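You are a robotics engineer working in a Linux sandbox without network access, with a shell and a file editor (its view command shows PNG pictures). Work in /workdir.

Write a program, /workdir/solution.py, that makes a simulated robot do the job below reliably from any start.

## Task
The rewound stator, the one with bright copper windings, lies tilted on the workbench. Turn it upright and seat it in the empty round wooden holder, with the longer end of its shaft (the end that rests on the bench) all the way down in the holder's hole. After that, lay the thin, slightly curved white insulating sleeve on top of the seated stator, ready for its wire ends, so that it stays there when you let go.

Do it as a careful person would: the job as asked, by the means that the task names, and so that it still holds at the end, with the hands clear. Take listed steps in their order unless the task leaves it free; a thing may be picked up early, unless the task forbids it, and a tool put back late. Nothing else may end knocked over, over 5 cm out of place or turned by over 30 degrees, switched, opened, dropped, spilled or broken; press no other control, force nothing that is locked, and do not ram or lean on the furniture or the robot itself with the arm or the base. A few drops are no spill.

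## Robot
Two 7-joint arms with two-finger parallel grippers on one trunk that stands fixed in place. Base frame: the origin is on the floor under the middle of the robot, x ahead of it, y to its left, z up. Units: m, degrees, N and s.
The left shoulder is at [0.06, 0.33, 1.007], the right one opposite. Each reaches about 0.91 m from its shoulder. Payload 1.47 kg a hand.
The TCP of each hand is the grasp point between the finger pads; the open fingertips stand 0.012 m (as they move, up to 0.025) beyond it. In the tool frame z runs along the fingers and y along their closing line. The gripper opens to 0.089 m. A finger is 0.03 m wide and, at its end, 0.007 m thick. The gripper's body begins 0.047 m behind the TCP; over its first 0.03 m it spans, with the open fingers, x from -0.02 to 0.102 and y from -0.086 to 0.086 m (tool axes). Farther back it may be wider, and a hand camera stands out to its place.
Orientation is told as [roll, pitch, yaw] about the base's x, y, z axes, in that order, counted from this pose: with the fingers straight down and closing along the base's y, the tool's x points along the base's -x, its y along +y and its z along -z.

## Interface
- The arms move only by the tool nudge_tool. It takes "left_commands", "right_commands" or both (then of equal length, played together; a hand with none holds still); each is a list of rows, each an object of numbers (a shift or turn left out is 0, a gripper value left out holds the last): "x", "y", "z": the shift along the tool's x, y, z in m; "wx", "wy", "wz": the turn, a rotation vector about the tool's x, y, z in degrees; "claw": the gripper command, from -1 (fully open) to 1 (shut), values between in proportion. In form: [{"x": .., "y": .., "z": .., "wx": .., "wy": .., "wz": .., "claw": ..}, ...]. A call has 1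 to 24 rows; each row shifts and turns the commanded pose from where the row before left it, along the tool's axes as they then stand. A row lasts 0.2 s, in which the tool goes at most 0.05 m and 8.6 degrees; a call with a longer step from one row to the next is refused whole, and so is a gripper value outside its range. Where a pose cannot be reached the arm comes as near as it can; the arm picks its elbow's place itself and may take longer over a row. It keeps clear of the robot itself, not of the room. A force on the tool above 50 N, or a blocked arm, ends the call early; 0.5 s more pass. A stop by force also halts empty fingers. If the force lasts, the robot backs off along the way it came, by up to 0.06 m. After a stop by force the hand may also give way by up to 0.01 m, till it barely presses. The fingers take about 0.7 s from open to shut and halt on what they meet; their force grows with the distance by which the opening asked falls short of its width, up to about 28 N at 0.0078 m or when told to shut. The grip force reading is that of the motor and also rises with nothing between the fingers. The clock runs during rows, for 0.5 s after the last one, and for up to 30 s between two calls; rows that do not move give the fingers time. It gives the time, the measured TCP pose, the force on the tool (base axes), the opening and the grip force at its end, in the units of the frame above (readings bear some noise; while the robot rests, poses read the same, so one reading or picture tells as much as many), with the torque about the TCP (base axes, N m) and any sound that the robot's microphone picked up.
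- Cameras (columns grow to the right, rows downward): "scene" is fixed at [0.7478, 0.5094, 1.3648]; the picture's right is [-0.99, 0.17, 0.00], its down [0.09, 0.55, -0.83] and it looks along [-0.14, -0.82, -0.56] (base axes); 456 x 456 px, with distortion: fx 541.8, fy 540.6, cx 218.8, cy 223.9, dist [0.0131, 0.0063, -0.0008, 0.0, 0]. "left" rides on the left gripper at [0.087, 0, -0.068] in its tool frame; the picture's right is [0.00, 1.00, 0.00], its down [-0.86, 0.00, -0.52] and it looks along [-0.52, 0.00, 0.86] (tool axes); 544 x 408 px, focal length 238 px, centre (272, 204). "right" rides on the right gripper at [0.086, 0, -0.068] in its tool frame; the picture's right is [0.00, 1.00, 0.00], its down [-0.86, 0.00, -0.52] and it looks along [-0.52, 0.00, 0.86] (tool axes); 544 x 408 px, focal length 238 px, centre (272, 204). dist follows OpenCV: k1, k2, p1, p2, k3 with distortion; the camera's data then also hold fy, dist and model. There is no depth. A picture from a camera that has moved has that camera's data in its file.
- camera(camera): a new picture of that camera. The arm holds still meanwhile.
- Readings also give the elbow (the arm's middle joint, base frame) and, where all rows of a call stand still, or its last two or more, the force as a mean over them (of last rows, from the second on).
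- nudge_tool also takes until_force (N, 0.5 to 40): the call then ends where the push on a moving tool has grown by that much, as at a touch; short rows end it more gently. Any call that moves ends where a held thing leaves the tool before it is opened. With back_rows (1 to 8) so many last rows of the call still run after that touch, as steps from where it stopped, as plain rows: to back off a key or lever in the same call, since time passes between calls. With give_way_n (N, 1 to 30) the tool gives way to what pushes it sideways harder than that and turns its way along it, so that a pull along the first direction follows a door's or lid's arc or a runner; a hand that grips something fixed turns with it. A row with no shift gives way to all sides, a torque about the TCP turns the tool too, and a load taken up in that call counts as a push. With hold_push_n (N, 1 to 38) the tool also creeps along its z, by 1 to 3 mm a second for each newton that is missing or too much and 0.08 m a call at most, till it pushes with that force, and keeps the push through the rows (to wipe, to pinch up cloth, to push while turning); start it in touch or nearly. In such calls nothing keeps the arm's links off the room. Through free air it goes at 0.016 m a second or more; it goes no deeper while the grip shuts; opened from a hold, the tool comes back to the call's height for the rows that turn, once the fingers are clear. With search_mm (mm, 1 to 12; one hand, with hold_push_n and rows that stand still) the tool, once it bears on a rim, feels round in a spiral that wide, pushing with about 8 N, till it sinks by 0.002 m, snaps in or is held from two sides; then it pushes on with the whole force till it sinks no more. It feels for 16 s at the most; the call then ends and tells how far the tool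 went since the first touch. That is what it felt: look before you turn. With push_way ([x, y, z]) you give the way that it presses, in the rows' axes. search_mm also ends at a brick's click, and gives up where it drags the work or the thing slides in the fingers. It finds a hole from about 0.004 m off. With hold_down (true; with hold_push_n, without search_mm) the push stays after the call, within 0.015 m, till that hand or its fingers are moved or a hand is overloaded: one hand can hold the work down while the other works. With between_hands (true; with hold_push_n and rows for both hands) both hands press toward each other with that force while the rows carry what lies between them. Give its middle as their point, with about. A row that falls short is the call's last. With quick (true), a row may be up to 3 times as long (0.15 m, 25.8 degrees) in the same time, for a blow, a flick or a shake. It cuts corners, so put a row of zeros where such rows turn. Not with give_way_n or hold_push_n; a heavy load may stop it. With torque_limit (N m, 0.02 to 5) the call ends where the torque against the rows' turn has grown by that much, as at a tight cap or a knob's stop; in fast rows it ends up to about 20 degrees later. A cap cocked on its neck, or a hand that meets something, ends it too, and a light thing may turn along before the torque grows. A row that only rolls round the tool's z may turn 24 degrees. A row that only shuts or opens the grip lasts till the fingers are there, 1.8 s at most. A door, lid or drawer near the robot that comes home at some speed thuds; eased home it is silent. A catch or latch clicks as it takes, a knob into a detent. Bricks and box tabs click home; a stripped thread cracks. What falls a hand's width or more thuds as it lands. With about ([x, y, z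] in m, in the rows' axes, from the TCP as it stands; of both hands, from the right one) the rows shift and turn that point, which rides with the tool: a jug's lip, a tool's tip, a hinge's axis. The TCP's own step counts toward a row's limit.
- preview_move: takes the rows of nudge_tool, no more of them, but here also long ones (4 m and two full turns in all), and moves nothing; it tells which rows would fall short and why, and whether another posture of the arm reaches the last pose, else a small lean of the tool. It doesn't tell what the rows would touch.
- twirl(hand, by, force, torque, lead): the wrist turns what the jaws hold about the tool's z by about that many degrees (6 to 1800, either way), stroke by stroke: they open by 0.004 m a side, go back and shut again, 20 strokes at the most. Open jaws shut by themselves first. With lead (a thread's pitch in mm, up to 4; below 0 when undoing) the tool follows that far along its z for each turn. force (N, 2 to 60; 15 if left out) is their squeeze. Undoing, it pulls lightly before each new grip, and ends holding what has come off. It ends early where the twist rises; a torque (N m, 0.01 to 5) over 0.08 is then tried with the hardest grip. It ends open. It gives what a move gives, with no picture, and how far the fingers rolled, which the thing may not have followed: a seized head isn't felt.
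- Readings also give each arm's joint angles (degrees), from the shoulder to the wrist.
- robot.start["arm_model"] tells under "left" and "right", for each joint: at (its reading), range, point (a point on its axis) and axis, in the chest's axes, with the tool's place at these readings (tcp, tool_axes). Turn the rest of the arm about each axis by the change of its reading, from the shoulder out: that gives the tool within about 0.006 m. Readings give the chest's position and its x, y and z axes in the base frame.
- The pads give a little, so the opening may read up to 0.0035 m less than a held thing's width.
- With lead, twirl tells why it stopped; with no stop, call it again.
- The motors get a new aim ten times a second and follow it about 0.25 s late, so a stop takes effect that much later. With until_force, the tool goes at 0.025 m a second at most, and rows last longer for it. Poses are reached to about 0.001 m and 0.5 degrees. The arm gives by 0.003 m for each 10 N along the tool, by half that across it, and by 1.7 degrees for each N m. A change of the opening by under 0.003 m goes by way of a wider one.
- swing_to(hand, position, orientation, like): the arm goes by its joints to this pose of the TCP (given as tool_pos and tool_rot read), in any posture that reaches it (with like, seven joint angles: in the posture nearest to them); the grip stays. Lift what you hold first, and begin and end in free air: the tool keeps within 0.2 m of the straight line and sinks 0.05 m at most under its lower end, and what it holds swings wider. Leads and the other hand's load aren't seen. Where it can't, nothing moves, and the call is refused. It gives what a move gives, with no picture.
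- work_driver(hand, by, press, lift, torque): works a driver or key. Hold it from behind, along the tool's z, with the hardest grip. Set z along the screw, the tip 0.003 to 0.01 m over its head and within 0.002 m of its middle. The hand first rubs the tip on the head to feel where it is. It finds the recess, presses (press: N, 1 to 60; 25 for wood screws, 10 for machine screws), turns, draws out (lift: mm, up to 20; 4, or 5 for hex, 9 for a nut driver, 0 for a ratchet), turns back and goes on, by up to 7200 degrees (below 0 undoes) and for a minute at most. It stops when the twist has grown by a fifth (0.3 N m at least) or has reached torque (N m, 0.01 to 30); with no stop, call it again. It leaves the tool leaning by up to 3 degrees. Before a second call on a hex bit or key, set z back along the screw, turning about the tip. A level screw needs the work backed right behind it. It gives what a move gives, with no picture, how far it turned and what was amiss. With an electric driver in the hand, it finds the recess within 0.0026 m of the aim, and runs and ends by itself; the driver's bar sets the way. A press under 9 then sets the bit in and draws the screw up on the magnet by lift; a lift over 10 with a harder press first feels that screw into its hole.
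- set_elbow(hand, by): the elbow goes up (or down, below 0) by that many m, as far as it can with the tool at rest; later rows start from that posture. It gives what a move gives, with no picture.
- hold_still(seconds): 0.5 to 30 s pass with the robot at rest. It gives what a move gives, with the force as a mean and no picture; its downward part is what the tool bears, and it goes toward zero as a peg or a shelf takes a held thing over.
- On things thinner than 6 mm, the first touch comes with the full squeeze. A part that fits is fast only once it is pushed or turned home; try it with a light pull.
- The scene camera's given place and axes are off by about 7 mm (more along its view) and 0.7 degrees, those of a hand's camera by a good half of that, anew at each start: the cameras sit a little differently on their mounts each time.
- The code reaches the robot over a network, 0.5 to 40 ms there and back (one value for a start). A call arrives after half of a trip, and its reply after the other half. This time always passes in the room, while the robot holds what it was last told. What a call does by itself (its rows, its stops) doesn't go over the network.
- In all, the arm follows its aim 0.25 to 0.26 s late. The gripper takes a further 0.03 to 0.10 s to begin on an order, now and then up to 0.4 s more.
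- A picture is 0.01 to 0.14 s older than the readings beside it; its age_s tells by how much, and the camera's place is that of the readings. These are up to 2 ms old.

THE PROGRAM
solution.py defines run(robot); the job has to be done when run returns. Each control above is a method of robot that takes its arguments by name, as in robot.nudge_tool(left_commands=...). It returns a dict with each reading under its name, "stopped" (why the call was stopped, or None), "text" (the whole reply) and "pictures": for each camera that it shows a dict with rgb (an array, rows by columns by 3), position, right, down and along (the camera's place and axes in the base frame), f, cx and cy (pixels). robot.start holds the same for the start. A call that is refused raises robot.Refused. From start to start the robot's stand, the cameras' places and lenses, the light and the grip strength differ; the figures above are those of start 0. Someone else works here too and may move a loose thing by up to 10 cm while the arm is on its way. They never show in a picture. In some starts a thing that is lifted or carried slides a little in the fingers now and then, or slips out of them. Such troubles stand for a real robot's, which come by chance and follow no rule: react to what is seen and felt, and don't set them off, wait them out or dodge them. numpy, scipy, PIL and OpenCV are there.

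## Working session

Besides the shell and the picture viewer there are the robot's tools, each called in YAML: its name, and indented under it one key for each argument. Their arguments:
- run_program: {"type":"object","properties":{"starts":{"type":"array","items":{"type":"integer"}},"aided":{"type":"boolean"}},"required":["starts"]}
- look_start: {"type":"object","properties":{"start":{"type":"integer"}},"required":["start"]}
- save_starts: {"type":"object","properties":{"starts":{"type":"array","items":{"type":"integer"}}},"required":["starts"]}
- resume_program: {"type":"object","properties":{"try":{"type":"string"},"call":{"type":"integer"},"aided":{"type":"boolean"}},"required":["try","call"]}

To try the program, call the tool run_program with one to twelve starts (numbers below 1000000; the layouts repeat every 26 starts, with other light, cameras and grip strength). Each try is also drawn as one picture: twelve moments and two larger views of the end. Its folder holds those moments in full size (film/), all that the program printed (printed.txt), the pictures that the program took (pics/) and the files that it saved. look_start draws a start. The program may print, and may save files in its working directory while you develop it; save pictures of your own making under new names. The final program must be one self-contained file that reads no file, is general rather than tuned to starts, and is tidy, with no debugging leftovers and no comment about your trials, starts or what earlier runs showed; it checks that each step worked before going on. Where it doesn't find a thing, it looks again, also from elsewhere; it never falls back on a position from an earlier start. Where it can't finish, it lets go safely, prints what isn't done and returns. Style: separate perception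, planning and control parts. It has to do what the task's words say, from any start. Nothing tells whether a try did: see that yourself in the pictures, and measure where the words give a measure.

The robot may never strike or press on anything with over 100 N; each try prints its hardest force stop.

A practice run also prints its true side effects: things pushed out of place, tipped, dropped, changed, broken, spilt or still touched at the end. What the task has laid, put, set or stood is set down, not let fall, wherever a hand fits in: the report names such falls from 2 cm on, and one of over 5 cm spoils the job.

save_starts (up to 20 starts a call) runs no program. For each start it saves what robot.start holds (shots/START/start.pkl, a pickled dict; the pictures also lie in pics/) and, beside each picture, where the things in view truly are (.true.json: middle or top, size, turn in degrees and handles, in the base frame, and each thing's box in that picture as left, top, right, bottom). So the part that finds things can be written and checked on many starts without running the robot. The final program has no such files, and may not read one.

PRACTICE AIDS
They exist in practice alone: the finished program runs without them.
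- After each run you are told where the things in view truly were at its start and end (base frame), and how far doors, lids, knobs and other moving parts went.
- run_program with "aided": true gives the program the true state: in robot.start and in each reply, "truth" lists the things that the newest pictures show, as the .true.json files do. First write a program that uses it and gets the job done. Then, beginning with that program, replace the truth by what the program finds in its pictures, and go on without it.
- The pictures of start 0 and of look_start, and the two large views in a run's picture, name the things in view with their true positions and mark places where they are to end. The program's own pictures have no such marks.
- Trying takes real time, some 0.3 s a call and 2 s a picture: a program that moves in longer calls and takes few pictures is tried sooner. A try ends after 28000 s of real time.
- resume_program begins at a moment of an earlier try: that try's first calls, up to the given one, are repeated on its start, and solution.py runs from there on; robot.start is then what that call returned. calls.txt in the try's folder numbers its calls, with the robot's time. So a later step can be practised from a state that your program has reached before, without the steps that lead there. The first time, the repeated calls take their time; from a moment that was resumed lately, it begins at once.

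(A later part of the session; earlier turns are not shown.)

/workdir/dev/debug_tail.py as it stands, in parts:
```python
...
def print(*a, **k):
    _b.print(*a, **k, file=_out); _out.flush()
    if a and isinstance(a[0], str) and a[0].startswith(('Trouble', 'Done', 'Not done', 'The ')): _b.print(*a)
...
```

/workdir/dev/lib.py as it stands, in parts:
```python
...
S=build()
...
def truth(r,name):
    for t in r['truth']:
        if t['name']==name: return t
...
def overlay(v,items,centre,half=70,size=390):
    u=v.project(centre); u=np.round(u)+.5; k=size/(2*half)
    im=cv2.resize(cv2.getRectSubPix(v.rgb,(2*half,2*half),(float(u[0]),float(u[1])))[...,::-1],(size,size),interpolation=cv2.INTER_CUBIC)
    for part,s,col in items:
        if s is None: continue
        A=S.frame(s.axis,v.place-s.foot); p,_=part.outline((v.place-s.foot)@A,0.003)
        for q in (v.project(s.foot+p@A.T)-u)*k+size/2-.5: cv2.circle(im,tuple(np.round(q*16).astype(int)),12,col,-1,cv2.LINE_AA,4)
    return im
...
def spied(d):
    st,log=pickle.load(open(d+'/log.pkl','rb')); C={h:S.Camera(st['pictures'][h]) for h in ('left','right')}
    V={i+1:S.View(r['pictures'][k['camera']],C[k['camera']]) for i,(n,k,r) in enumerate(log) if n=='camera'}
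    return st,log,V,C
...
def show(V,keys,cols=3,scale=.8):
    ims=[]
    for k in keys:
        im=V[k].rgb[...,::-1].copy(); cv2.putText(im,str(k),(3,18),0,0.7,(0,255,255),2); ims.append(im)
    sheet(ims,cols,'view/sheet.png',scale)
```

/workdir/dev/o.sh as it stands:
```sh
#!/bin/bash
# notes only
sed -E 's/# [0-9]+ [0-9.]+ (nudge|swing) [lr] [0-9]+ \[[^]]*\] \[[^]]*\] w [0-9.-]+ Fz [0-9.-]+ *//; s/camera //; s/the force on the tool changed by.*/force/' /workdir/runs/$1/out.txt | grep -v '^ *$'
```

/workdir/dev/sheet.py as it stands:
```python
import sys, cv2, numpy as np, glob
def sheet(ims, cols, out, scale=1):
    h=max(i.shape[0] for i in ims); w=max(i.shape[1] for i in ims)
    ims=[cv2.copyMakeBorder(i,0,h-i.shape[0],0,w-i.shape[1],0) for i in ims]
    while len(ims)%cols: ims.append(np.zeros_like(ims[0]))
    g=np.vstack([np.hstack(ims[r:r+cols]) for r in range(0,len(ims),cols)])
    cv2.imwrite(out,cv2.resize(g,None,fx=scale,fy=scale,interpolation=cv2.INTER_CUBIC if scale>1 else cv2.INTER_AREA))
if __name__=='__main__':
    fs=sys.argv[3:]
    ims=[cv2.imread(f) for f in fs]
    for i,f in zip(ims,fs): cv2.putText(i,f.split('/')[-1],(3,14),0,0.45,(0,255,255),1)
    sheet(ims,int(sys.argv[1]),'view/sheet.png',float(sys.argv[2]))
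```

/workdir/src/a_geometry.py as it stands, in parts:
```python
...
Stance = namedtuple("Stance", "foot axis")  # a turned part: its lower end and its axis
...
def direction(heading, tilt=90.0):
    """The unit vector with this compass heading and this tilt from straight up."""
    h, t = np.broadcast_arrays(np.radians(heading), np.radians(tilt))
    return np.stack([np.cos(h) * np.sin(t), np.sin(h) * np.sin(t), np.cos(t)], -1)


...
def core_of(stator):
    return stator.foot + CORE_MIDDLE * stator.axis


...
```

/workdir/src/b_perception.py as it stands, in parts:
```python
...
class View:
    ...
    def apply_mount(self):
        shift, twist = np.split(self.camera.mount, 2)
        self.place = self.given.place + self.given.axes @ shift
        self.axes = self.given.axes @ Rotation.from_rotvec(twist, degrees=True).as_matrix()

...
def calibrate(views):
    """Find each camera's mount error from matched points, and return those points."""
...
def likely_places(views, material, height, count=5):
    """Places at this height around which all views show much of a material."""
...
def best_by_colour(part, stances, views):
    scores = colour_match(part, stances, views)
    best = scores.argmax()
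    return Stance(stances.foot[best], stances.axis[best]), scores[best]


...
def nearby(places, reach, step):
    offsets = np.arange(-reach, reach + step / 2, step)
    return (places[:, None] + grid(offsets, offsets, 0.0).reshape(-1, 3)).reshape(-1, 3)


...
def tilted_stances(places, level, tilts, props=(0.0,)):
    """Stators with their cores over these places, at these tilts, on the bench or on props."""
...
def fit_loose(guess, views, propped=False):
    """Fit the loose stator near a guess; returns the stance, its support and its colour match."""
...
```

run_program:
  starts: [1,2,3,4,6,7]
  aided: true

```text
start 1: the program ran to its end; ended at 387 s after 247 calls; force stops 0; side effects: none; picture: runs/019_start1/film.png
truly, at the start (base frame, m): rewound stator middle [0.768, -0.234, 0.799], turned 98.0 degrees; right stator holder hole top [0.775, -0.11, 0.766], turned -90.0 degrees; curved glass sleeve middle [0.739, -0.001, 0.762]; slot paper middle [0.762, 0.151, 0.76], turned -2.0 degrees; paper press lever middle [0.806, 0.15, 0.813], turned to -0.0 degrees (shut 0.0, open 31.0); slot paper middle [0.791, 0.058, 0.76], turned -122.0 degrees
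truly, at the end (base frame, m): rewound stator middle [0.833, -0.206, 0.81], turned 116.0 degrees; right stator holder hole top [0.775, -0.11, 0.766], turned -90.0 degrees; curved glass sleeve middle [0.739, -0.001, 0.762]; taped mixer shell middle [0.78, 0.301, 0.805], turned -90.0 degrees; green screwdriver middle [0.789, -0.378, 0.768], turned 43.0 degrees; combination pliers middle [0.788, -0.425, 0.768], turned -98.0 degrees; combination pliers handle middle [0.801, -0.451, 0.768], turned to -0.0 degrees (shut -1.0, open 28.0)
truly, parts that move: paper press lever turns from 0 (shut) to 31 (open) degrees: -0 at the start, -0 to -0 on the way, -0 at the end; combination pliers handle turns from -1 (shut) to 28 (open) degrees: -0 at the start, -0 to -0 on the way, -0 at the end; red wire stripper handle turns from 10 (shut) to -14 (open) degrees: 0 at the start, 0 to 0 on the way, 0 at the end; grey motor shaft turns from 0 (shut) to 360 (open) degrees: 0.1 at the start, 0.1 to 0.1 on the way, 0.1 at the end; fan stand spindle turns from 0 (shut) to 360 (open) degrees: -0 at the start, -0 to -0 on the way, -0 at the end; speed switch stem turns from 0 (shut) to 135 (open) degrees: 0 at the start, 0 to 0 on the way, 0 at the end
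Trouble: dropped on purpose.
Trouble: dropped on purpose.
Trouble: dropped on purpose.
Trouble: the stator lies on the short end of its shaft.
Trouble: the stator lies on the short end of its shaft.
Trouble: the stator lies on the short end of its shaft.
Trouble: the stator lies on the short end of its shaft.
Not done: the stator is not seated, and the sleeve is not laid on it.

start 2: the program ran to its end; ended at 136 s after 72 calls; force stops 0; side effects: none; picture: runs/019_start2/film.png
truly, at the start (base frame, m): rewound stator middle [0.718, -0.234, 0.799], turned 98.0 degrees; right stator holder hole top [0.725, -0.11, 0.766], turned -90.0 degrees; curved glass sleeve middle [0.689, -0.001, 0.762]; paper press lever middle [0.756, 0.15, 0.813], turned to -0.0 degrees (shut 0.0, open 31.0); slot paper middle [0.712, 0.151, 0.76], turned -2.0 degrees; green screwdriver middle [0.739, -0.378, 0.768], turned 43.0 degrees; slot paper middle [0.741, 0.058, 0.76], turned -122.0 degrees; combination pliers middle [0.738, -0.425, 0.768], turned -98.0 degrees; wooden stator holder middle [0.725, -0.11, 0.785], turned -90.0 degrees; slot paper middle [0.772, 0.094, 0.76], turned -102.0 degrees; slot paper middle [0.776, 0.089, 0.761], turned -102.0 degrees; slot paper press middle [0.791, 0.157, 0.793], turned -90.0 degrees; taped mixer shell middle [0.73, 0.301, 0.805], turned -90.0 degrees; combination pliers handle middle [0.751, -0.451, 0.768], turned to -0.0 degrees (shut -1.0, open 28.0); steel screw middle [0.784, -0.026, 0.762], turned 154.0 degrees; small rubber foot middle [0.791, -0.021, 0.764], turned -90.0 degrees
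truly, at the end (base frame, m): rewound stator middle [0.737, -0.207, 0.821], turned 123.0 degrees; right stator holder hole top [0.725, -0.11, 0.766], turned -90.0 degrees; curved glass sleeve middle [0.689, -0.001, 0.762]; taped mixer shell middle [0.73, 0.301, 0.805], turned -90.0 degrees; green screwdriver middle [0.739, -0.378, 0.768], turned 43.0 degrees; combination pliers middle [0.738, -0.425, 0.768], turned -98.0 degrees; combination pliers handle middle [0.751, -0.451, 0.768], turned to -0.0 degrees (shut -1.0, open 28.0); paper press lever middle [0.756, 0.15, 0.813], turned to -0.0 degrees (shut 0.0, open 31.0); red wire stripper middle [0.759, 0.22, 0.765], turned -142.0 degrees; red screwdriver middle [0.822, -0.398, 0.773], turned 55.0 degrees; slot paper middle [0.712, 0.151, 0.76], turned -2.0 degrees
truly, parts that move: paper press lever turns from 0 (shut) to 31 (open) degrees: -0 at the start, -0 to -0 on the way, -0 at the end; combination pliers handle turns from -1 (shut) to 28 (open) degrees: -0 at the start, -0 to -0 on the way, -0 at the end; grey motor shaft turns from 0 (shut) to 360 (open) degrees: 0.1 at the start, 0.1 to 0.1 on the way, 0.1 at the end; red wire stripper handle turns from 10 (shut) to -14 (open) degrees: 0 at the start, 0 to 0 on the way, 0 at the end; fan stand spindle turns from 0 (shut) to 360 (open) degrees: -0 at the start, -0 to -0 on the way, -0 at the end; speed switch stem turns from 0 (shut) to 135 (open) degrees: 0 at the start, 0 to 0 on the way, 0 at the end
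Trouble: dropped on purpose.
Done: the stator is seated and the sleeve lies on top of it.

start 3: the program ran to its end; ended at 858 s after 463 calls; force stops 0; side effects: stator on the floor; picture: runs/019_start3/film.png
truly, at the start (base frame, m): rewound stator middle [0.768, -0.284, 0.799], turned 98.0 degrees; right stator holder hole top [0.775, -0.16, 0.766], turned -90.0 degrees; curved glass sleeve middle [0.739, -0.051, 0.762]
truly, at the end (base frame, m): rewound stator middle [0.805, -0.22, 0.05], turned 42.0 degrees; right stator holder hole top [0.775, -0.16, 0.766], turned -90.0 degrees; curved glass sleeve middle [0.739, -0.051, 0.762]; taped mixer shell middle [0.78, 0.251, 0.805], turned -90.0 degrees; green screwdriver middle [0.789, -0.428, 0.768], turned 43.0 degrees; combination pliers middle [0.788, -0.475, 0.768], turned -98.0 degrees
truly, parts that move: paper press lever turns from 0 (shut) to 31 (open) degrees: -0 at the start, -0 to -0 on the way, -0 at the end; red wire stripper handle turns from 10 (shut) to -14 (open) degrees: 0 at the start, 0 to 0 on the way, 0 at the end; grey motor shaft turns from 0 (shut) to 360 (open) degrees: 0.1 at the start, 0.1 to 0.1 on the way, 0.1 at the end; cream motor shaft turns from 0 (shut) to 360 (open) degrees: -0 at the start, -0 to -0 on the way, -0 at the end; fan stand spindle turns from 0 (shut) to 360 (open) degrees: -0 at the start, -0 to -0 on the way, -0 at the end; green long-nose pliers handle turns from 2 (shut) to -22 (open) degrees: -0 at the start, -0 to -0 on the way, -0 at the end; combination pliers handle turns from -1 (shut) to 28 (open) degrees: -0 at the start, -0 to -0 on the way, -0 at the end; speed switch stem turns from 0 (shut) to 135 (open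) degrees: 0 at the start, 0 to 0 on the way, 0 at the end
Trouble: dropped on purpose.
Trouble: dropped on purpose.
Trouble: the stator is nowhere to be seen.
Trouble: the stator lies on the short end of its shaft.
Trouble: the stator is nowhere to be seen.
Trouble: the stator is nowhere to be seen.
Trouble: the stator is nowhere to be seen.
Not done: the stator is not seated, and the sleeve is not laid on it.

start 4: the program ran to its end; ended at 384 s after 246 calls; force stops 0; side effects: none; picture: runs/019_start4/film.png
truly, at the start (base frame, m): rewound stator middle [0.768, -0.234, 0.799], turned 98.0 degrees; right stator holder hole top [0.775, -0.11, 0.766], turned -90.0 degrees; curved glass sleeve middle [0.739, 0.0, 0.762]
truly, at the end (base frame, m): rewound stator middle [0.782, -0.136, 0.832], turned -119.0 degrees; right stator holder hole top [0.775, -0.109, 0.766], turned -89.0 degrees; curved glass sleeve middle [0.739, 0.0, 0.762]; taped mixer shell middle [0.78, 0.301, 0.805], turned -90.0 degrees; green screwdriver middle [0.789, -0.378, 0.768], turned 43.0 degrees; combination pliers middle [0.788, -0.425, 0.768], turned -98.0 degrees; combination pliers handle middle [0.801, -0.45, 0.768], turned to -0.0 degrees (shut -1.0, open 28.0)
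truly, parts that move: combination pliers handle turns from -1 (shut) to 28 (open) degrees: -0 at the start, -0 to -0 on the way, -0 at the end; paper press lever turns from 0 (shut) to 31 (open) degrees: -0 at the start, -0 to -0 on the way, -0 at the end; red wire stripper handle turns from 10 (shut) to -14 (open) degrees: 0 at the start, 0 to 0 on the way, 0 at the end; grey motor shaft turns from 0 (shut) to 360 (open) degrees: 0.1 at the start, 0.1 to 0.1 on the way, 0.1 at the end; fan stand spindle turns from 0 (shut) to 360 (open) degrees: -0 at the start, -0 to -0 on the way, -0 at the end; green long-nose pliers handle turns from 2 (shut) to -22 (open) degrees: -0 at the start, -0 to -0 on the way, -0 at the end; speed switch stem turns from 0 (shut) to 135 (open) degrees: 0 at the start, 0 to 0 on the way, 0 at the end; cream motor shaft turns from 0 (shut) to 360 (open) degrees: -0 at the start, -0 to -0 on the way, -0 at the end
Trouble: dropped on purpose.
Trouble: the stator lies on the short end of its shaft.
Trouble: dropped on purpose.
Trouble: dropped on purpose.
Trouble: the empty holder is nowhere to be seen.
Done: the stator is seated and the sleeve lies on top of it.

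start 6: the program ran to its end; ended at 408 s after 249 calls; force stops 0; side effects: none; picture: runs/019_start6/film.png
truly, at the start (base frame, m): rewound stator middle [0.768, -0.284, 0.799], turned 98.0 degrees; right stator holder hole top [0.775, -0.16, 0.766], turned -90.0 degrees; curved glass sleeve middle [0.739, -0.051, 0.762]
truly, at the end (base frame, m): rewound stator middle [0.779, -0.153, 0.827], turned 165.0 degrees; right stator holder hole top [0.778, -0.153, 0.766], turned -84.0 degrees; curved glass sleeve middle [0.739, -0.051, 0.762]; taped mixer shell middle [0.78, 0.251, 0.805], turned -90.0 degrees; green screwdriver middle [0.789, -0.428, 0.768], turned 43.0 degrees; combination pliers middle [0.788, -0.475, 0.768], turned -98.0 degrees
truly, parts that move: paper press lever turns from 0 (shut) to 31 (open) degrees: -0 at the start, -0 to -0 on the way, -0 at the end; red wire stripper handle turns from 10 (shut) to -14 (open) degrees: 0 at the start, 0 to 0 on the way, 0 at the end; grey motor shaft turns from 0 (shut) to 360 (open) degrees: 0.1 at the start, 0.1 to 0.1 on the way, 0.1 at the end; cream motor shaft turns from 0 (shut) to 360 (open) degrees: -0 at the start, -0 to -0 on the way, -0 at the end; fan stand spindle turns from 0 (shut) to 360 (open) degrees: -0 at the start, -0 to -0 on the way, -0 at the end; green long-nose pliers handle turns from 2 (shut) to -22 (open) degrees: -0 at the start, -0 to -0 on the way, -0 at the end; combination pliers handle turns from -1 (shut) to 28 (open) degrees: -0 at the start, -0 to -0 on the way, -0 at the end; speed switch stem turns from 0 (shut) to 135 (open) degrees: 0 at the start, 0 to 0 on the way, 0 at the end
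Trouble: dropped on purpose.
Trouble: dropped on purpose.
Trouble: dropped on purpose.
Trouble: the right hand was stopped on its way.
Done: the stator is seated and the sleeve lies on top of it.

start 7: the program ran to its end; ended at 544 s after 458 calls; force stops 0; side effects: none; picture: runs/019_start7/film.png
truly, at the start (base frame, m): rewound stator middle [0.768, -0.234, 0.799], turned 98.0 degrees; right stator holder hole top [0.775, -0.11, 0.766], turned -90.0 degrees; curved glass sleeve middle [0.739, -0.001, 0.762]; slot paper middle [0.762, 0.151, 0.76], turned -2.0 degrees; paper press lever middle [0.806, 0.15, 0.813], turned to -0.0 degrees (shut 0.0, open 31.0); slot paper middle [0.791, 0.058, 0.76], turned -122.0 degrees; taped mixer shell middle [0.78, 0.301, 0.805], turned -90.0 degrees
truly, at the end (base frame, m): rewound stator middle [0.77, -0.154, 0.832], turned 115.0 degrees; right stator holder hole top [0.775, -0.11, 0.766], turned -90.0 degrees; curved glass sleeve middle [0.739, -0.001, 0.762]; taped mixer shell middle [0.78, 0.301, 0.805], turned -90.0 degrees; green screwdriver middle [0.789, -0.378, 0.768], turned 43.0 degrees; combination pliers middle [0.788, -0.425, 0.768], turned -98.0 degrees; combination pliers handle middle [0.801, -0.451, 0.768], turned to -0.0 degrees (shut -1.0, open 28.0)
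truly, parts that move: paper press lever turns from 0 (shut) to 31 (open) degrees: -0 at the start, -0 to -0 on the way, -0 at the end; combination pliers handle turns from -1 (shut) to 28 (open) degrees: -0 at the start, -0 to -0 on the way, -0 at the end; red wire stripper handle turns from 10 (shut) to -14 (open) degrees: 0 at the start, 0 to 0 on the way, 0 at the end; grey motor shaft turns from 0 (shut) to 360 (open) degrees: 0.1 at the start, 0.1 to 0.1 on the way, 0.1 at the end; fan stand spindle turns from 0 (shut) to 360 (open) degrees: -0 at the start, -0 to -0 on the way, -0 at the end; speed switch stem turns from 0 (shut) to 135 (open) degrees: 0 at the start, 0 to 0 on the way, 0 at the end; cream motor shaft turns from 0 (shut) to 360 (open) degrees: -0 at the start, -0 to -0 on the way, -0 at the end
Trouble: dropped on purpose.
Trouble: the empty holder is nowhere to be seen.
Trouble: the empty holder is nowhere to be seen.
Trouble: the empty holder is nowhere to be seen.
Trouble: the empty holder is nowhere to be seen.
Trouble: the empty holder is nowhere to be seen.
Trouble: the empty holder is nowhere to be seen.
Not done: the stator is not seated, and the sleeve is not laid on it.
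```

```bash
cd /workdir; for s in 1 2 3 4 6 7; do echo "== $s"; dev/o.sh 019_start$s | grep -E 'DROP|TRUE|wood|gap' | sed -E 's/holder 0.[0-9]+ holderfit 0.[0-9]+//; s/holder \[[^]]*\] stator//; s/sleeve.*//' | cut -c1-260 | awk '!seen[substr($0,8,40)]++' | head -9; done
```

```text
== 1
# 34 right stator 0.5 fits [(0, 40), (56, 65), (90, 43), (137, 46), (35, 36), (56, 61), (60, 61), (120, 59)]  [768.1, -233.8, 800.0] 8.037 55.9 TRUE [0.768, -0.234, 0.799] yaw 98.0 tilt 56 err [0.1 0.2 1. ]
DROP at row -2 tip [-6.9, -123.1, 23.6]
# 79 right stator 0.47 fits [(0, 38), (56, 67), (90, 43), (137, 55), (22, 34), (57, 62), (59, 63), (123, 61)]  [790.5, -225.1, 800.1] 23.9229 55.9 TRUE [0.791, -0.225, 0.799] yaw 114.0 tilt 56 err [-0.5 -0.1  1.1]
DROP at row -5 tip [-1.2, -123.1, 3.5]
# 124 right stator 0.51 fits [(0, 36), (56, 68), (90, 43), (137, 49), (23, 35), (56, 63), (57, 64), (122, 61)]  [785.2, -226.8, 799.6] 25.3536 55.9 TRUE [0.785, -0.227, 0.799] yaw 114.0 tilt 56 err [0.2 0.2 0.6]
DROP at row -3 tip [12.2, -116.7, 10.6]
# 176 right stator 0.41 fits [(0, 39), (56, 40), (90, 64), (137, 44), (10, 32), (56, 32), (87, 61), (93, 56)]  [833.7, -206.6, 807.1] 26.6576 90.0 TRUE [0.833, -0.206, 0.81] yaw 116.0 tilt 90 err [ 0.7 -0.6 -2.9]
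# 198 right stator 0.43 fits [(0, 36), (56, 40), (90, 65), (137, 43), (17, 35), (56, 34), (87, 58), (90, 60)]  [833.5, -206.5, 808.0] 26.7703 90.0 TRUE [0.833, -0.206, 0.81] yaw 116.0 tilt 90 err [ 0.5 -0.5 -2. ]
# 220 right stator 0.42 fits [(0, 37), (56, 41), (90, 61), (137, 40), (26, 38), (59, 32), (87, 62), (93, 57)]  [832.1, -206.7, 809.2] 26.3579 87.2086 TRUE [0.833, -0.206, 0.81] yaw 116.0 tilt 90 err [-0.9 -0.7 -0.8]
== 2
# 34 right stator 0.5 fits [(0, 40), (56, 68), (90, 43), (137, 44), (9, 39), (56, 63), (56, 64), (113, 51)]  [718.1, -234.0, 799.9] 7.9797 55.9 TRUE [0.718, -0.234, 0.799] yaw 98.0 tilt 56 err [ 0.1 -0.   0.9]
DROP at row 7 tip [-2.5, -65.5, 66.3]
wood 0.16 
# 67 left gap -6.6 [0.57, 0.42, 0.38, 0.35, 0.36] Done: the stator is seated and the 
== 3
# 34 right stator 0.48 fits [(0, 39), (56, 67), (90, 43), (137, 47), (24, 36), (56, 63), (56, 62), (126, 58)]  [769.0, -284.1, 800.0] 7.9609 55.9 TRUE [0.768, -0.284, 0.799] yaw 98.0 tilt 56 err [ 1.  -0.1  1. ]
DROP at row 9 tip [-42.1, -57.3, -11.6]
# 77 right stator 0.49 fits [(0, 41), (56, 70), (90, 40), (137, 53), (23, 38), (56, 65), (80, 37), (127, 60)]  [755.5, -286.2, 799.8] 9.1212 55.9 TRUE [0.755, -0.286, 0.799] yaw 99.0 tilt 56 err [ 0.5 -0.2  0.8]
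DROP at row 12 tip [-50.0, -58.2, -15.0]
stator 0.24 fits [(0, 37), (56, 40), (90, 49), (137, 43), (14, 37), (41, 36), (83, 38), (99, 43)]  [818.6, 165.5, 809.4] 118.5479 90.0 TRUE [0.805, -0.22, 0.05] yaw 42.0 tilt 90 err [ 13.6 385.5 759.4]
== 4
# 34 right stator 0.44 fits [(0, 41), (56, 68), (90, 46), (137, 46), (20, 37), (56, 63), (56, 64), (121, 59)]  [767.7, -232.8, 801.6] 8.1791 55.9 TRUE [0.768, -0.234, 0.799] yaw 98.0 tilt 56 err [-0.3  1.2  2.6]
DROP at row 0 tip [-7.2, -123.1, 44.1]
wood 0.02 
# 78 right stator 0.37 fits [(0, 41), (56, 52), (90, 34), (137, 53), (28, 38), (63, 45), (77, 43), (98, 34)]  [762.7, -237.6, 809.0] -144.9548 137.0 TRUE [0.764, -0.234, 0.821] yaw 115.0 tilt 0 err [ -1.3  -3.6 -12. ]
# 100 right stator 0.36 fits [(0, 66), (56, 47), (90, 41), (137, 51), (11, 57), (34, 53), (72, 44), (123, 41)]  [763.8, -234.1, 819.7] 5.9832 0.1 TRUE [0.764, -0.234, 0.821] yaw 115.0 tilt 0 err [-0.2 -0.1 -1.3]
DROP at row 11 tip [-2.1, -22.7, 68.9]
# 150 right stator 0.43 fits [(0, 41), (56, 57), (90, 48), (137, 47), (20, 38), (64, 64), (64, 64), (115, 61)]  [757.1, -183.1, 803.9] -124.845 64.0 TRUE [0.758, -0.184, 0.803] yaw 130.0 tilt 64 err [-0.9  0.9  0.9]
DROP at row 4 tip [-0.9, 0.3, 66.6]
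wood 0.11 
== 6
# 34 right stator 0.47 fits [(0, 42), (56, 70), (90, 43), (137, 45), (39, 38), (56, 65), (56, 65), (123, 62)]  [768.4, -284.0, 800.6] 7.8828 55.9 TRUE [0.768, -0.284, 0.799] yaw 98.0 tilt 56 err [ 0.4 -0.   1.6]
DROP at row -3 tip [-6.5, -123.4, 11.1]
# 78 right stator 0.51 fits [(0, 37), (56, 71), (90, 39), (137, 51), (31, 32), (57, 68), (57, 68), (122, 64)]  [786.9, -274.0, 801.1] 17.976 55.9 TRUE [0.787, -0.274, 0.799] yaw 109.0 tilt 56 err [-0.1 -0.   2.1]
DROP at row -3 tip [12.7, -113.5, 12.0]
# 123 right stator 0.52 fits [(0, 40), (56, 72), (90, 45), (137, 56), (24, 34), (56, 67), (56, 67), (123, 65)]  [791.6, -272.3, 800.0] 24.9186 55.9 TRUE [0.791, -0.272, 0.799] yaw 112.0 tilt 56 err [ 0.6 -0.3  1. ]
DROP at row 8 tip [7.0, -43.7, 68.5]
# 165 right stator 0.52 fits [(0, 44), (56, 74), (90, 39), (137, 52), (36, 38), (57, 69), (59, 52), (115, 49)]  [815.8, -248.7, 800.0] -37.0514 55.9 TRUE [0.816, -0.248, 0.799] yaw 114.0 tilt 56 err [-0.2 -0.7  1. ]
# 202 right stator 0.5 fits [(0, 42), (56, 75), (90, 44), (137, 55), (25, 37), (56, 70), (67, 52), (111, 51)]  [815.9, -249.0, 799.9] -37.0161 55.9 TRUE [0.816, -0.248, 0.799] yaw 114.0 tilt 56 err [-0.1 -1.   0.9]
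wood 0.6 
== 7
# 34 right stator 0.5 fits [(0, 41), (56, 71), (90, 45), (137, 50), (3, 36), (56, 66), (60, 65), (117, 57)]  [768.9, -233.1, 799.5] 8.148 55.9 TRUE [0.768, -0.234, 0.799] yaw 98.0 tilt 56 err [0.9 0.9 0.5]
DROP at row 12 tip [-1.2, -11.1, 69.7]
wood 0.05 
wood 0.06 
wood 0.08 
wood 0.09 
wood 0.07 
```

```bash
cd /workdir; cat > dev/t12.py <<'E'
from lib import *
ims=[]
for n,after in ((1,176),(2,55),(4,74),(4,146),(4,175),(7,55),(3,100),(6,165)):
    d='runs/019_start%d'%n; st,log,V,C=spied(d); ks=[k for k in V if k>=after and log[k-1][1]['camera']=='right'][:1]
    for k in ks:
        r=log[k-1][2]; t=truth(r,'rewound stator'); c=np.array(t['centre']) if t and t['centre'][2]>.7 else np.array([.77,-.22,.8])
        im=overlay(V[k],[],c,130,360); cv2.putText(im,'%d:%d %s'%(n,k,t and t['tilt']),(3,18),0,0.7,(0,255,255),2); ims.append(im)
sheet(ims,4,'view/sheet.png')
E
python3 dev/t12.py; sed -n '/^# 168 /,/^Trouble/p' runs/019_start6/out.txt | tail -8 | cut -c1-220; grep -B6 'DROP' runs/019_start3/out.txt | cut -c1-200
```

```text
# 168 284.1 nudge r 2 [520, -360, 1100] [6, -29, -9, 136, -4, 37, -1] w 0.0888 Fz -1.1 
# 169 286.7 swing l 0 [674, -30, 951] [17, 28, 19, 103, 50, 3, 42] w 0.0889 Fz 0.2 
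# 170 287.6 nudge l 2 [678, -31, 938] [15, 30, 22, 102, 52, 1, 39] w 0.0889 Fz -0.2 
# 171 camera left holderfit 0.71 # 172 290.1 swing r 0 [811, -285, 950] [6, 42, -6, 67, 12, 47, 24] w 0.0888 Fz -0.3 
# 173 291.5 nudge r 4 [830, -285, 887] [5, 51, -4, 63, 13, 44, 23] w 0.0888 Fz -0.7 
# 174 camera right still 0.5 0.46 0.6 # 175 293.0 nudge r 1 [830, -285, 888] [5, 51, -4, 63, 13, 44, 23] w 0.0496 Fz 0.5 
# 176 295.9 nudge r 12 [851, -278, 849] [5, 59, -4, 55, 13, 43, 24] w 0.0501 Fz 0.7 stopped in row 12 (right hand): the force on the tool changed by as mu
Trouble: the right hand was stopped on its way.
# 43 camera right still 0.53 0.35 0.9 # 44 86.2 nudge r 1 [800, -279, 892] [4, 48, -1, 63, 3, 52, -6] w 0.0498 Fz 0.5 
# 45 89.2 nudge r 12 [815, -278, 839] [4, 56, -1, 59, 3, 50, -6] w 0.0498 Fz -0.6 
# 46 90.3 nudge r 1 [815, -278, 839] [4, 56, -1, 59, 3, 50, -6] w 0.0116 Fz 0.4 
# 47 92.8 nudge r 24 [777, -282, 870] [-4, 36, 9, 102, 7, 2, -16] w 0.0001 Fz -0.1 stopped in row 10 (right hand): the held thing left the tool; the comm
# 48 94.8 nudge r 7 [791, -207, 854] [11, 42, -1, 96, 7, 3, -7] w 0.0139 Fz 0.0 
# 49 95.9 nudge r 3 [790, -206, 854] [11, 42, -1, 96, 7, 3, -7] w 0.0139 Fz -0.2 
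DROP at row 9 tip [-42.1, -57.3, -11.6]
--
# 86 camera right still 0.54 0.36 0.7 # 87 152.5 nudge r 1 [785, -281, 893] [4, 44, -1, 70, 4, 49, -8] w 0.0499 Fz 0.3 
# 88 155.6 nudge r 13 [801, -279, 839] [4, 52, -1, 66, 3, 46, -8] w 0.0499 Fz -0.3 
# 89 156.8 nudge r 1 [801, -279, 838] [4, 52, -1, 66, 3, 46, -8] w 0.0116 Fz 0.6 
# 90 159.4 nudge r 24 [759, -284, 873] [-9, 34, 14, 108, 10, -2, -21] w 0.0001 Fz -0.3 stopped in row 11 (right hand): the held thing left the tool; the comm heard: thud, thud
# 91 161.4 nudge r 7 [779, -208, 853] [9, 40, 2, 100, 11, -2, -12] w 0.0138 Fz -0.2 
# 92 162.5 nudge r 3 [779, -208, 853] [9, 40, 2, 100, 11, -2, -12] w 0.0138 Fz 0.8 
DROP at row 12 tip [-50.0, -58.2, -15.0]
```

View /workdir/view/sheet.png

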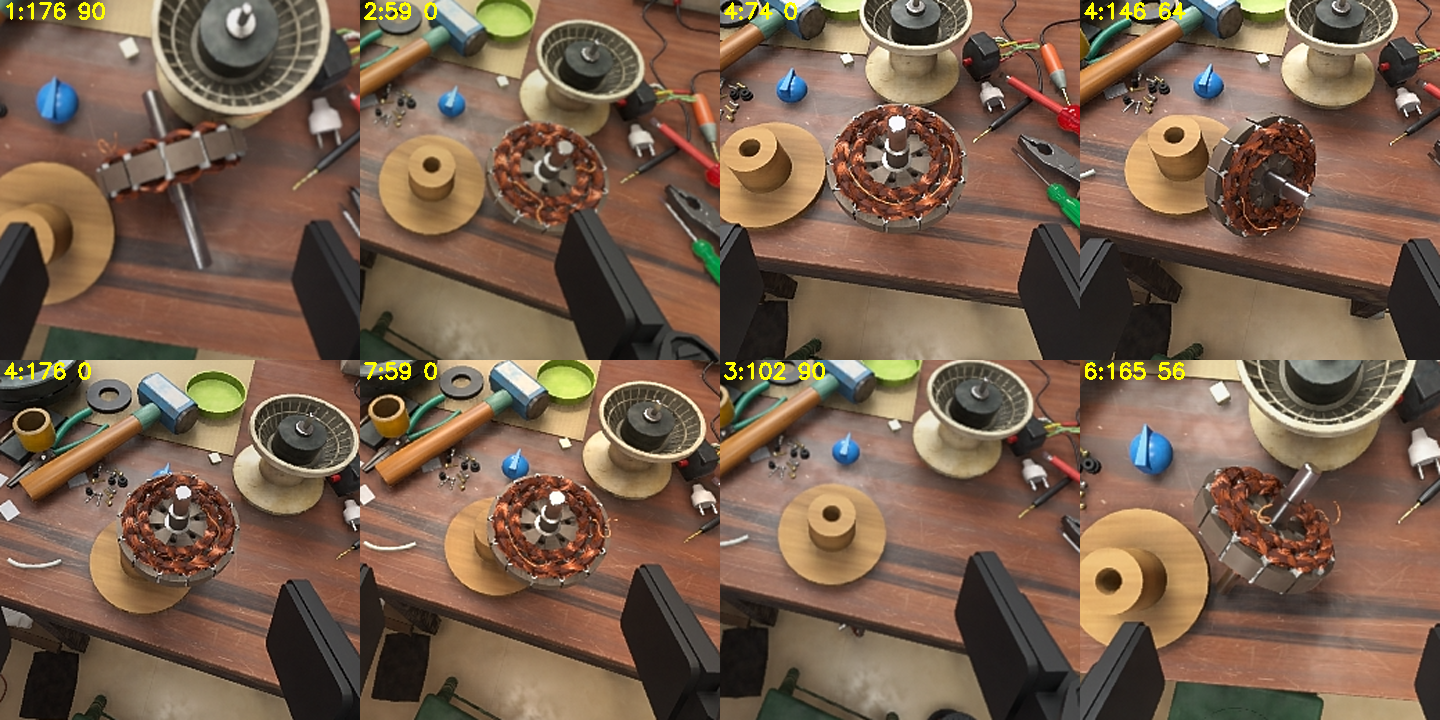

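```bash
cd /workdir; cat > dev/t16.py <<'E'
from lib import *
st,log,V,C=spied('runs/019_start4'); pts=S.calibrate(list(V.values())[:9])
for v in V.values(): v.apply_mount()
vs=[V[74],V[78]]; T=S.Stance(np.array([.764,-.234,.76]),S.direction(0,.1))
for lev in (.759,.76,.762):
    g,c=S.best_by_colour(S.STATOR,S.tilted_stances(S.nearby(np.array([[.764,-.234,0]]),.016,.004),lev,[.1]),vs)
    s,sup,col=S.fit_loose(g,vs); print((g.foot-T.foot)*1e3,c,(s.foot-T.foot)*1e3,sup,col)
places=S.nearby(S.likely_places(vs,"copper",.81,3),0.032,0.008); r,sc=S.best_by_colour(S.STATOR,S.tilted_stances(places,.76,S.RESTING_TILTS),vs); print(S.core_of(r),r.axis,sc)
im=np.zeros((700,1000,3),np.uint8); print(len(pts),(pts[:,2]>.785).sum())
for p in pts[np.argsort(pts[:,2])]:
    h=(p[2]-.76)*1000
    if h<-10: continue
    col=(90,90,90) if h<8 else (255,160,0) if h<25 else (0,255,0) if h<60 else (0,255,255) if h<100 else (0,0,255)
    cv2.circle(im,(int(400-p[1]*1200),int(700-(p[0]-.6)*1200)),2,col,-1)
cv2.imwrite('view/sheet.png',im)
E
python3 dev/t16.py
```

```text
[-0.13  0.   -0.99] 0.41622043400790126 [-0.25  0.27 -1.15] 0.5040864052161561 0.4146793746250837
[-0.13  0.    0.01] 0.41510217043719927 [-0.31  0.32 -1.13] 0.5011960713497657 0.4128079061782003
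[-0.13  0.    2.01] 0.42480845635123254 [-0.32  0.22 -1.18] 0.503624786183541 0.4146455878750023
[ 0.77 -0.28  0.81] [0. 1. 0.] 0.3680335870387694
981 207
```

View /workdir/view/sheet.png

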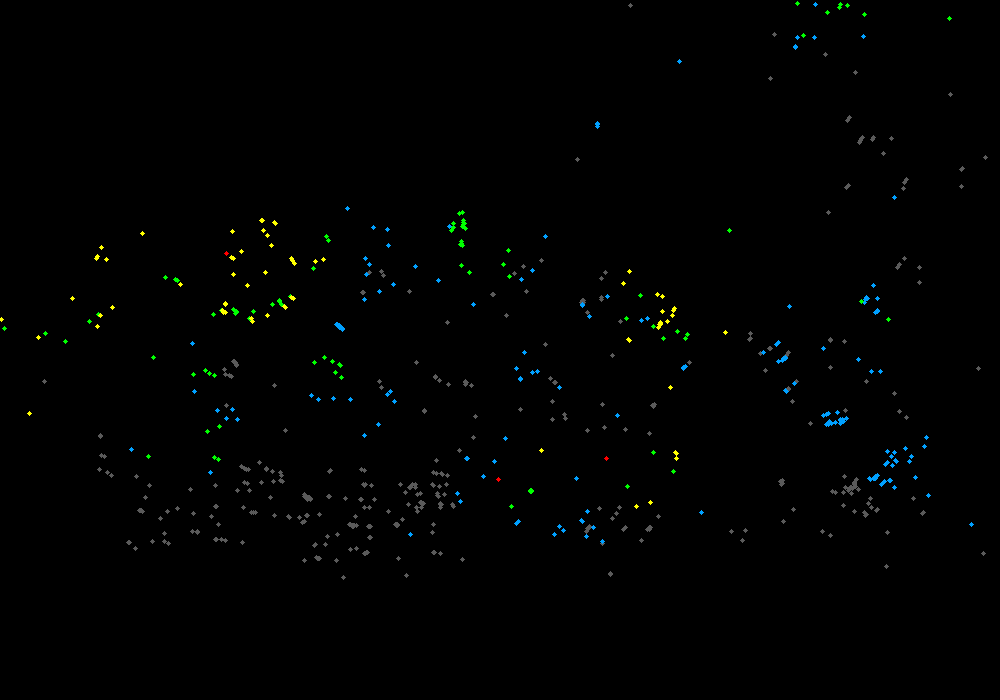

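```bash
cd /workdir; wc -l src/*.py; cat src/a_geometry.py
```

```text
  193 src/a_geometry.py
  447 src/b_perception.py
  268 src/c_planning.py
  103 src/d_control.py
  453 src/e_job.py
 1464 total
"""Stand the rewound stator in its wooden holder, then lay the white sleeve on it.

The right hand does the work while the left hand's camera watches from the side.
Parts: geometry, perception, planning, control, and the job that ties them together.
Units are metres, degrees and newtons; places are in the robot's base frame.
"""
from collections import namedtuple
from functools import cached_property
from itertools import combinations, product

import cv2
import numpy as np
from scipy.optimize import least_squares
from scipy.spatial.transform import Rotation


class Trouble(Exception):
    """A step that could not be done."""


# ======================================================================================
# Geometry: frames and the shapes of the parts
# ======================================================================================

X, Y, UP = np.eye(3)
Pose = namedtuple("Pose", "place axes")  # a tool: its TCP, and its axes as columns
Stance = namedtuple("Stance", "foot axis")  # a turned part: its lower end and its axis
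Drum = namedtuple("Drum", "radius low high")  # a solid cylinder on a part's axis


def norm(v):
    return np.linalg.norm(v, axis=-1)


def unit(v):
    return np.asarray(v, float) / norm(v)[..., None]


def turn(axis, degrees):
    return Rotation.from_rotvec(unit(axis) * degrees, degrees=True).as_matrix()


def turn_vector(matrix):
    return Rotation.from_matrix(matrix).as_rotvec(degrees=True)


def angle_between(a, b):
    return np.degrees(np.arctan2(norm(np.cross(a, b)), np.dot(a, b)))


def turn_onto(a, b):
    """The shortest rotation that takes direction a to direction b."""
    return turn(np.cross(a, b) + 1e-12 * Y, angle_between(a, b))


def heading_of(v):
    return np.degrees(np.arctan2(v[1], v[0]))


def direction(heading, tilt=90.0):
    """The unit vector with this compass heading and this tilt from straight up."""
    h, t = np.broadcast_arrays(np.radians(heading), np.radians(tilt))
    return np.stack([np.cos(h) * np.sin(t), np.sin(h) * np.sin(t), np.cos(t)], -1)


def wrap(degrees):
    return (degrees + 180.0) % 360.0 - 180.0


def frame(z, towards_x):
    """Axes with this z, and with x as near to the given direction as it can be."""
    y = unit(np.cross(z, towards_x))
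    return np.stack([np.cross(y, z), y, np.broadcast_to(z, y.shape)], -1)


def rings(radii, heights, count=20):
    """Points on circles about the z axis."""
    around = direction((np.arange(count) + 0.5) * 360.0 / count)
    return np.concatenate([r * around + h * UP for r, h in product(radii, heights)])


class TurnedPart:
    """A part that is round about its axis.

    drums: its solid pieces; sharp: those with crisp outlines; rims: further crisp
    circles (radius, height); patches: (material, points) on its surface.
    """

    def __init__(self, drums, sharp, rims, patches):
        self.drums, self.sharp, self.patches = drums, sharp, patches
        self.rims = rims + [(d.radius, h) for d in sharp for h in (d.low, d.high)]

    def hides(self, points, eye):
        """Whether the part stands between these points and the eye (both in its frame)."""
        ray, slack = eye - points, 0.0003
        a = np.sum(ray[..., :2] ** 2, -1) + 1e-12
        b = np.sum(ray[..., :2] * points[..., :2], -1)
        c = np.sum(points[..., :2] ** 2, -1)
        hidden = False
        for radius, low, high in self.drums:
            half = np.sqrt(np.maximum(b * b - a * (c - (radius - slack) ** 2), 0))
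            ends = [(h - points[..., 2]) / (ray[..., 2] + 1e-12) for h in (low + slack, high - slack)]
            enter = np.maximum(np.maximum((-b - half) / a, np.minimum(*ends)), 0)
            hidden = hidden | (enter < np.minimum((-b + half) / a, np.maximum(*ends)))
        return hidden

    def outline(self, eye, spacing):
        """Points and tangents of the crisp edges seen from an eye in the part's x-z plane."""
        points, tangents = [], []
        for radius, height in self.rims:
            ring = rings([radius], [height], 2 * int(np.pi * min(radius, 0.03) / spacing + 4))
            points.append(ring)
            tangents.append(np.cross(UP, ring) / radius)
        for (radius, low, high), side in product(self.sharp, (-1, 1)):
            grazing = side * np.degrees(np.arccos(radius / max(eye[0], 1.01 * radius)))
            heights = np.arange(low + spacing, high - spacing / 2, spacing)
            points.append(radius * direction(grazing) + heights[:, None] * UP)
            tangents.append(np.tile(UP, (len(heights), 1)))
        points, tangents = np.concatenate(points), np.concatenate(tangents)
        seen = ~self.hides(points, eye)
        return points[seen], tangents[seen]

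    def surface(self, stance):
        """Points all over the part's drums, in the base frame."""
        points = [rings(np.linspace(r, 0, int(r / 0.008) + 1, endpoint=False),
                        np.linspace(low, high, int((high - low) / 0.006) + 2), int(r * 600) + 8)
                  for r, low, high in self.drums]
        return stance.foot + np.concatenate(points) @ turn_onto(UP, stance.axis).T


SHAFT = Drum(0.006, 0.0, 0.122)  # heights count from the tip of the shaft's longer end
COLLAR = Drum(0.0075, 0.048, 0.098)
CORE = Drum(0.050, 0.065, 0.081)
WINDINGS = Drum(0.044, 0.060, 0.086)
CORE_MIDDLE = (CORE.low + CORE.high) / 2
GRIP_HEIGHT = (COLLAR.high + SHAFT.high) / 2  # the fingers hold the shaft above its collar
# The tilts at which the stator rests: on its tip, on tip and rim, on its rim, on rim and short end.
RESTING_TILTS = (0.1, 55.9, 90.0, 137.0)
STATOR = TurnedPart(
    drums=[SHAFT, COLLAR, CORE, WINDINGS], sharp=[SHAFT, COLLAR, CORE],
    rims=[(0.0475, CORE.low - 0.0015), (0.0475, CORE.high + 0.0015)],
    patches=[("iron", rings([CORE.radius], [0.069, 0.077])),
             ("copper", rings([0.030, 0.040], [WINDINGS.low, WINDINGS.high])),
             ("steel", rings([SHAFT.radius], [0.006, 0.018, 0.030, 0.042, 0.104, 0.116], 6))])

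BASE = Drum(0.055, 0.0, 0.012)
BOSS = Drum(0.022, BASE.high, 0.050)
HOLE = Drum(0.0083, 0.006, BOSS.high)  # its radius at the chamfered mouth
HOLDER = TurnedPart(
    drums=[BASE, BOSS], sharp=[BASE, BOSS], rims=[(HOLE.radius, HOLE.high)],
    patches=[("wood", rings([0.035, 0.050], [BASE.high], 14)),
             ("wood", rings([0.016], [BOSS.high], 10)),
             ("shade", rings([0.003], [HOLE.high], 5)),
             ("not wood", rings([0.064], [BASE.high], 16))])

SLEEVE_CHORD, SLEEVE_BOW, SLEEVE_RADIUS = 0.055, 0.007, 0.002
Sleeve = namedtuple("Sleeve", "middle heading bow")  # bow: how far its ends lie to the left
WIRE_RADIUS, WIRE_HEIGHT = 0.038, 0.092  # the loose wire ends arch over the windings here


def core_of(stator):
    return stator.foot + CORE_MIDDLE * stator.axis


def tilt_of(stance):
    return angle_between(stance.axis, UP)


def lowest_corner(tilt):
    """From the stator's core, how far out along its heading and how far up its lowest point lies."""
    cosine, sine, _ = direction(tilt)
    corners = np.array([(d.radius, h - CORE_MIDDLE) for d in STATOR.drums for h in (d.low, d.high)])
    return min(corners @ [[cosine, -sine], [sine, cosine]], key=lambda corner: corner[1])


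def mouth_of(holder):
    return holder.foot + HOLE.high * UP


def seat_of(holder):
    """The stator's stance when it is all the way down in the holder."""
    return Stance(holder.foot + HOLE.low * UP, UP)


def holder_under(stator):
    return Stance(stator.foot - HOLE.low * UP, UP)


def sleeve_line(sleeve, shares):
    """Points along one sleeve or many (shares of -1 to 1 span it), and its left side."""
    along, left = (direction(sleeve.heading + angle)[..., None, :] for angle in (0, 90))
    bow, shares = np.asarray(sleeve.bow)[..., None, None], np.asarray(shares)[:, None]
    return sleeve.middle[..., None, :] + shares * SLEEVE_CHORD / 2 * along + bow * shares ** 2 * left, left
```

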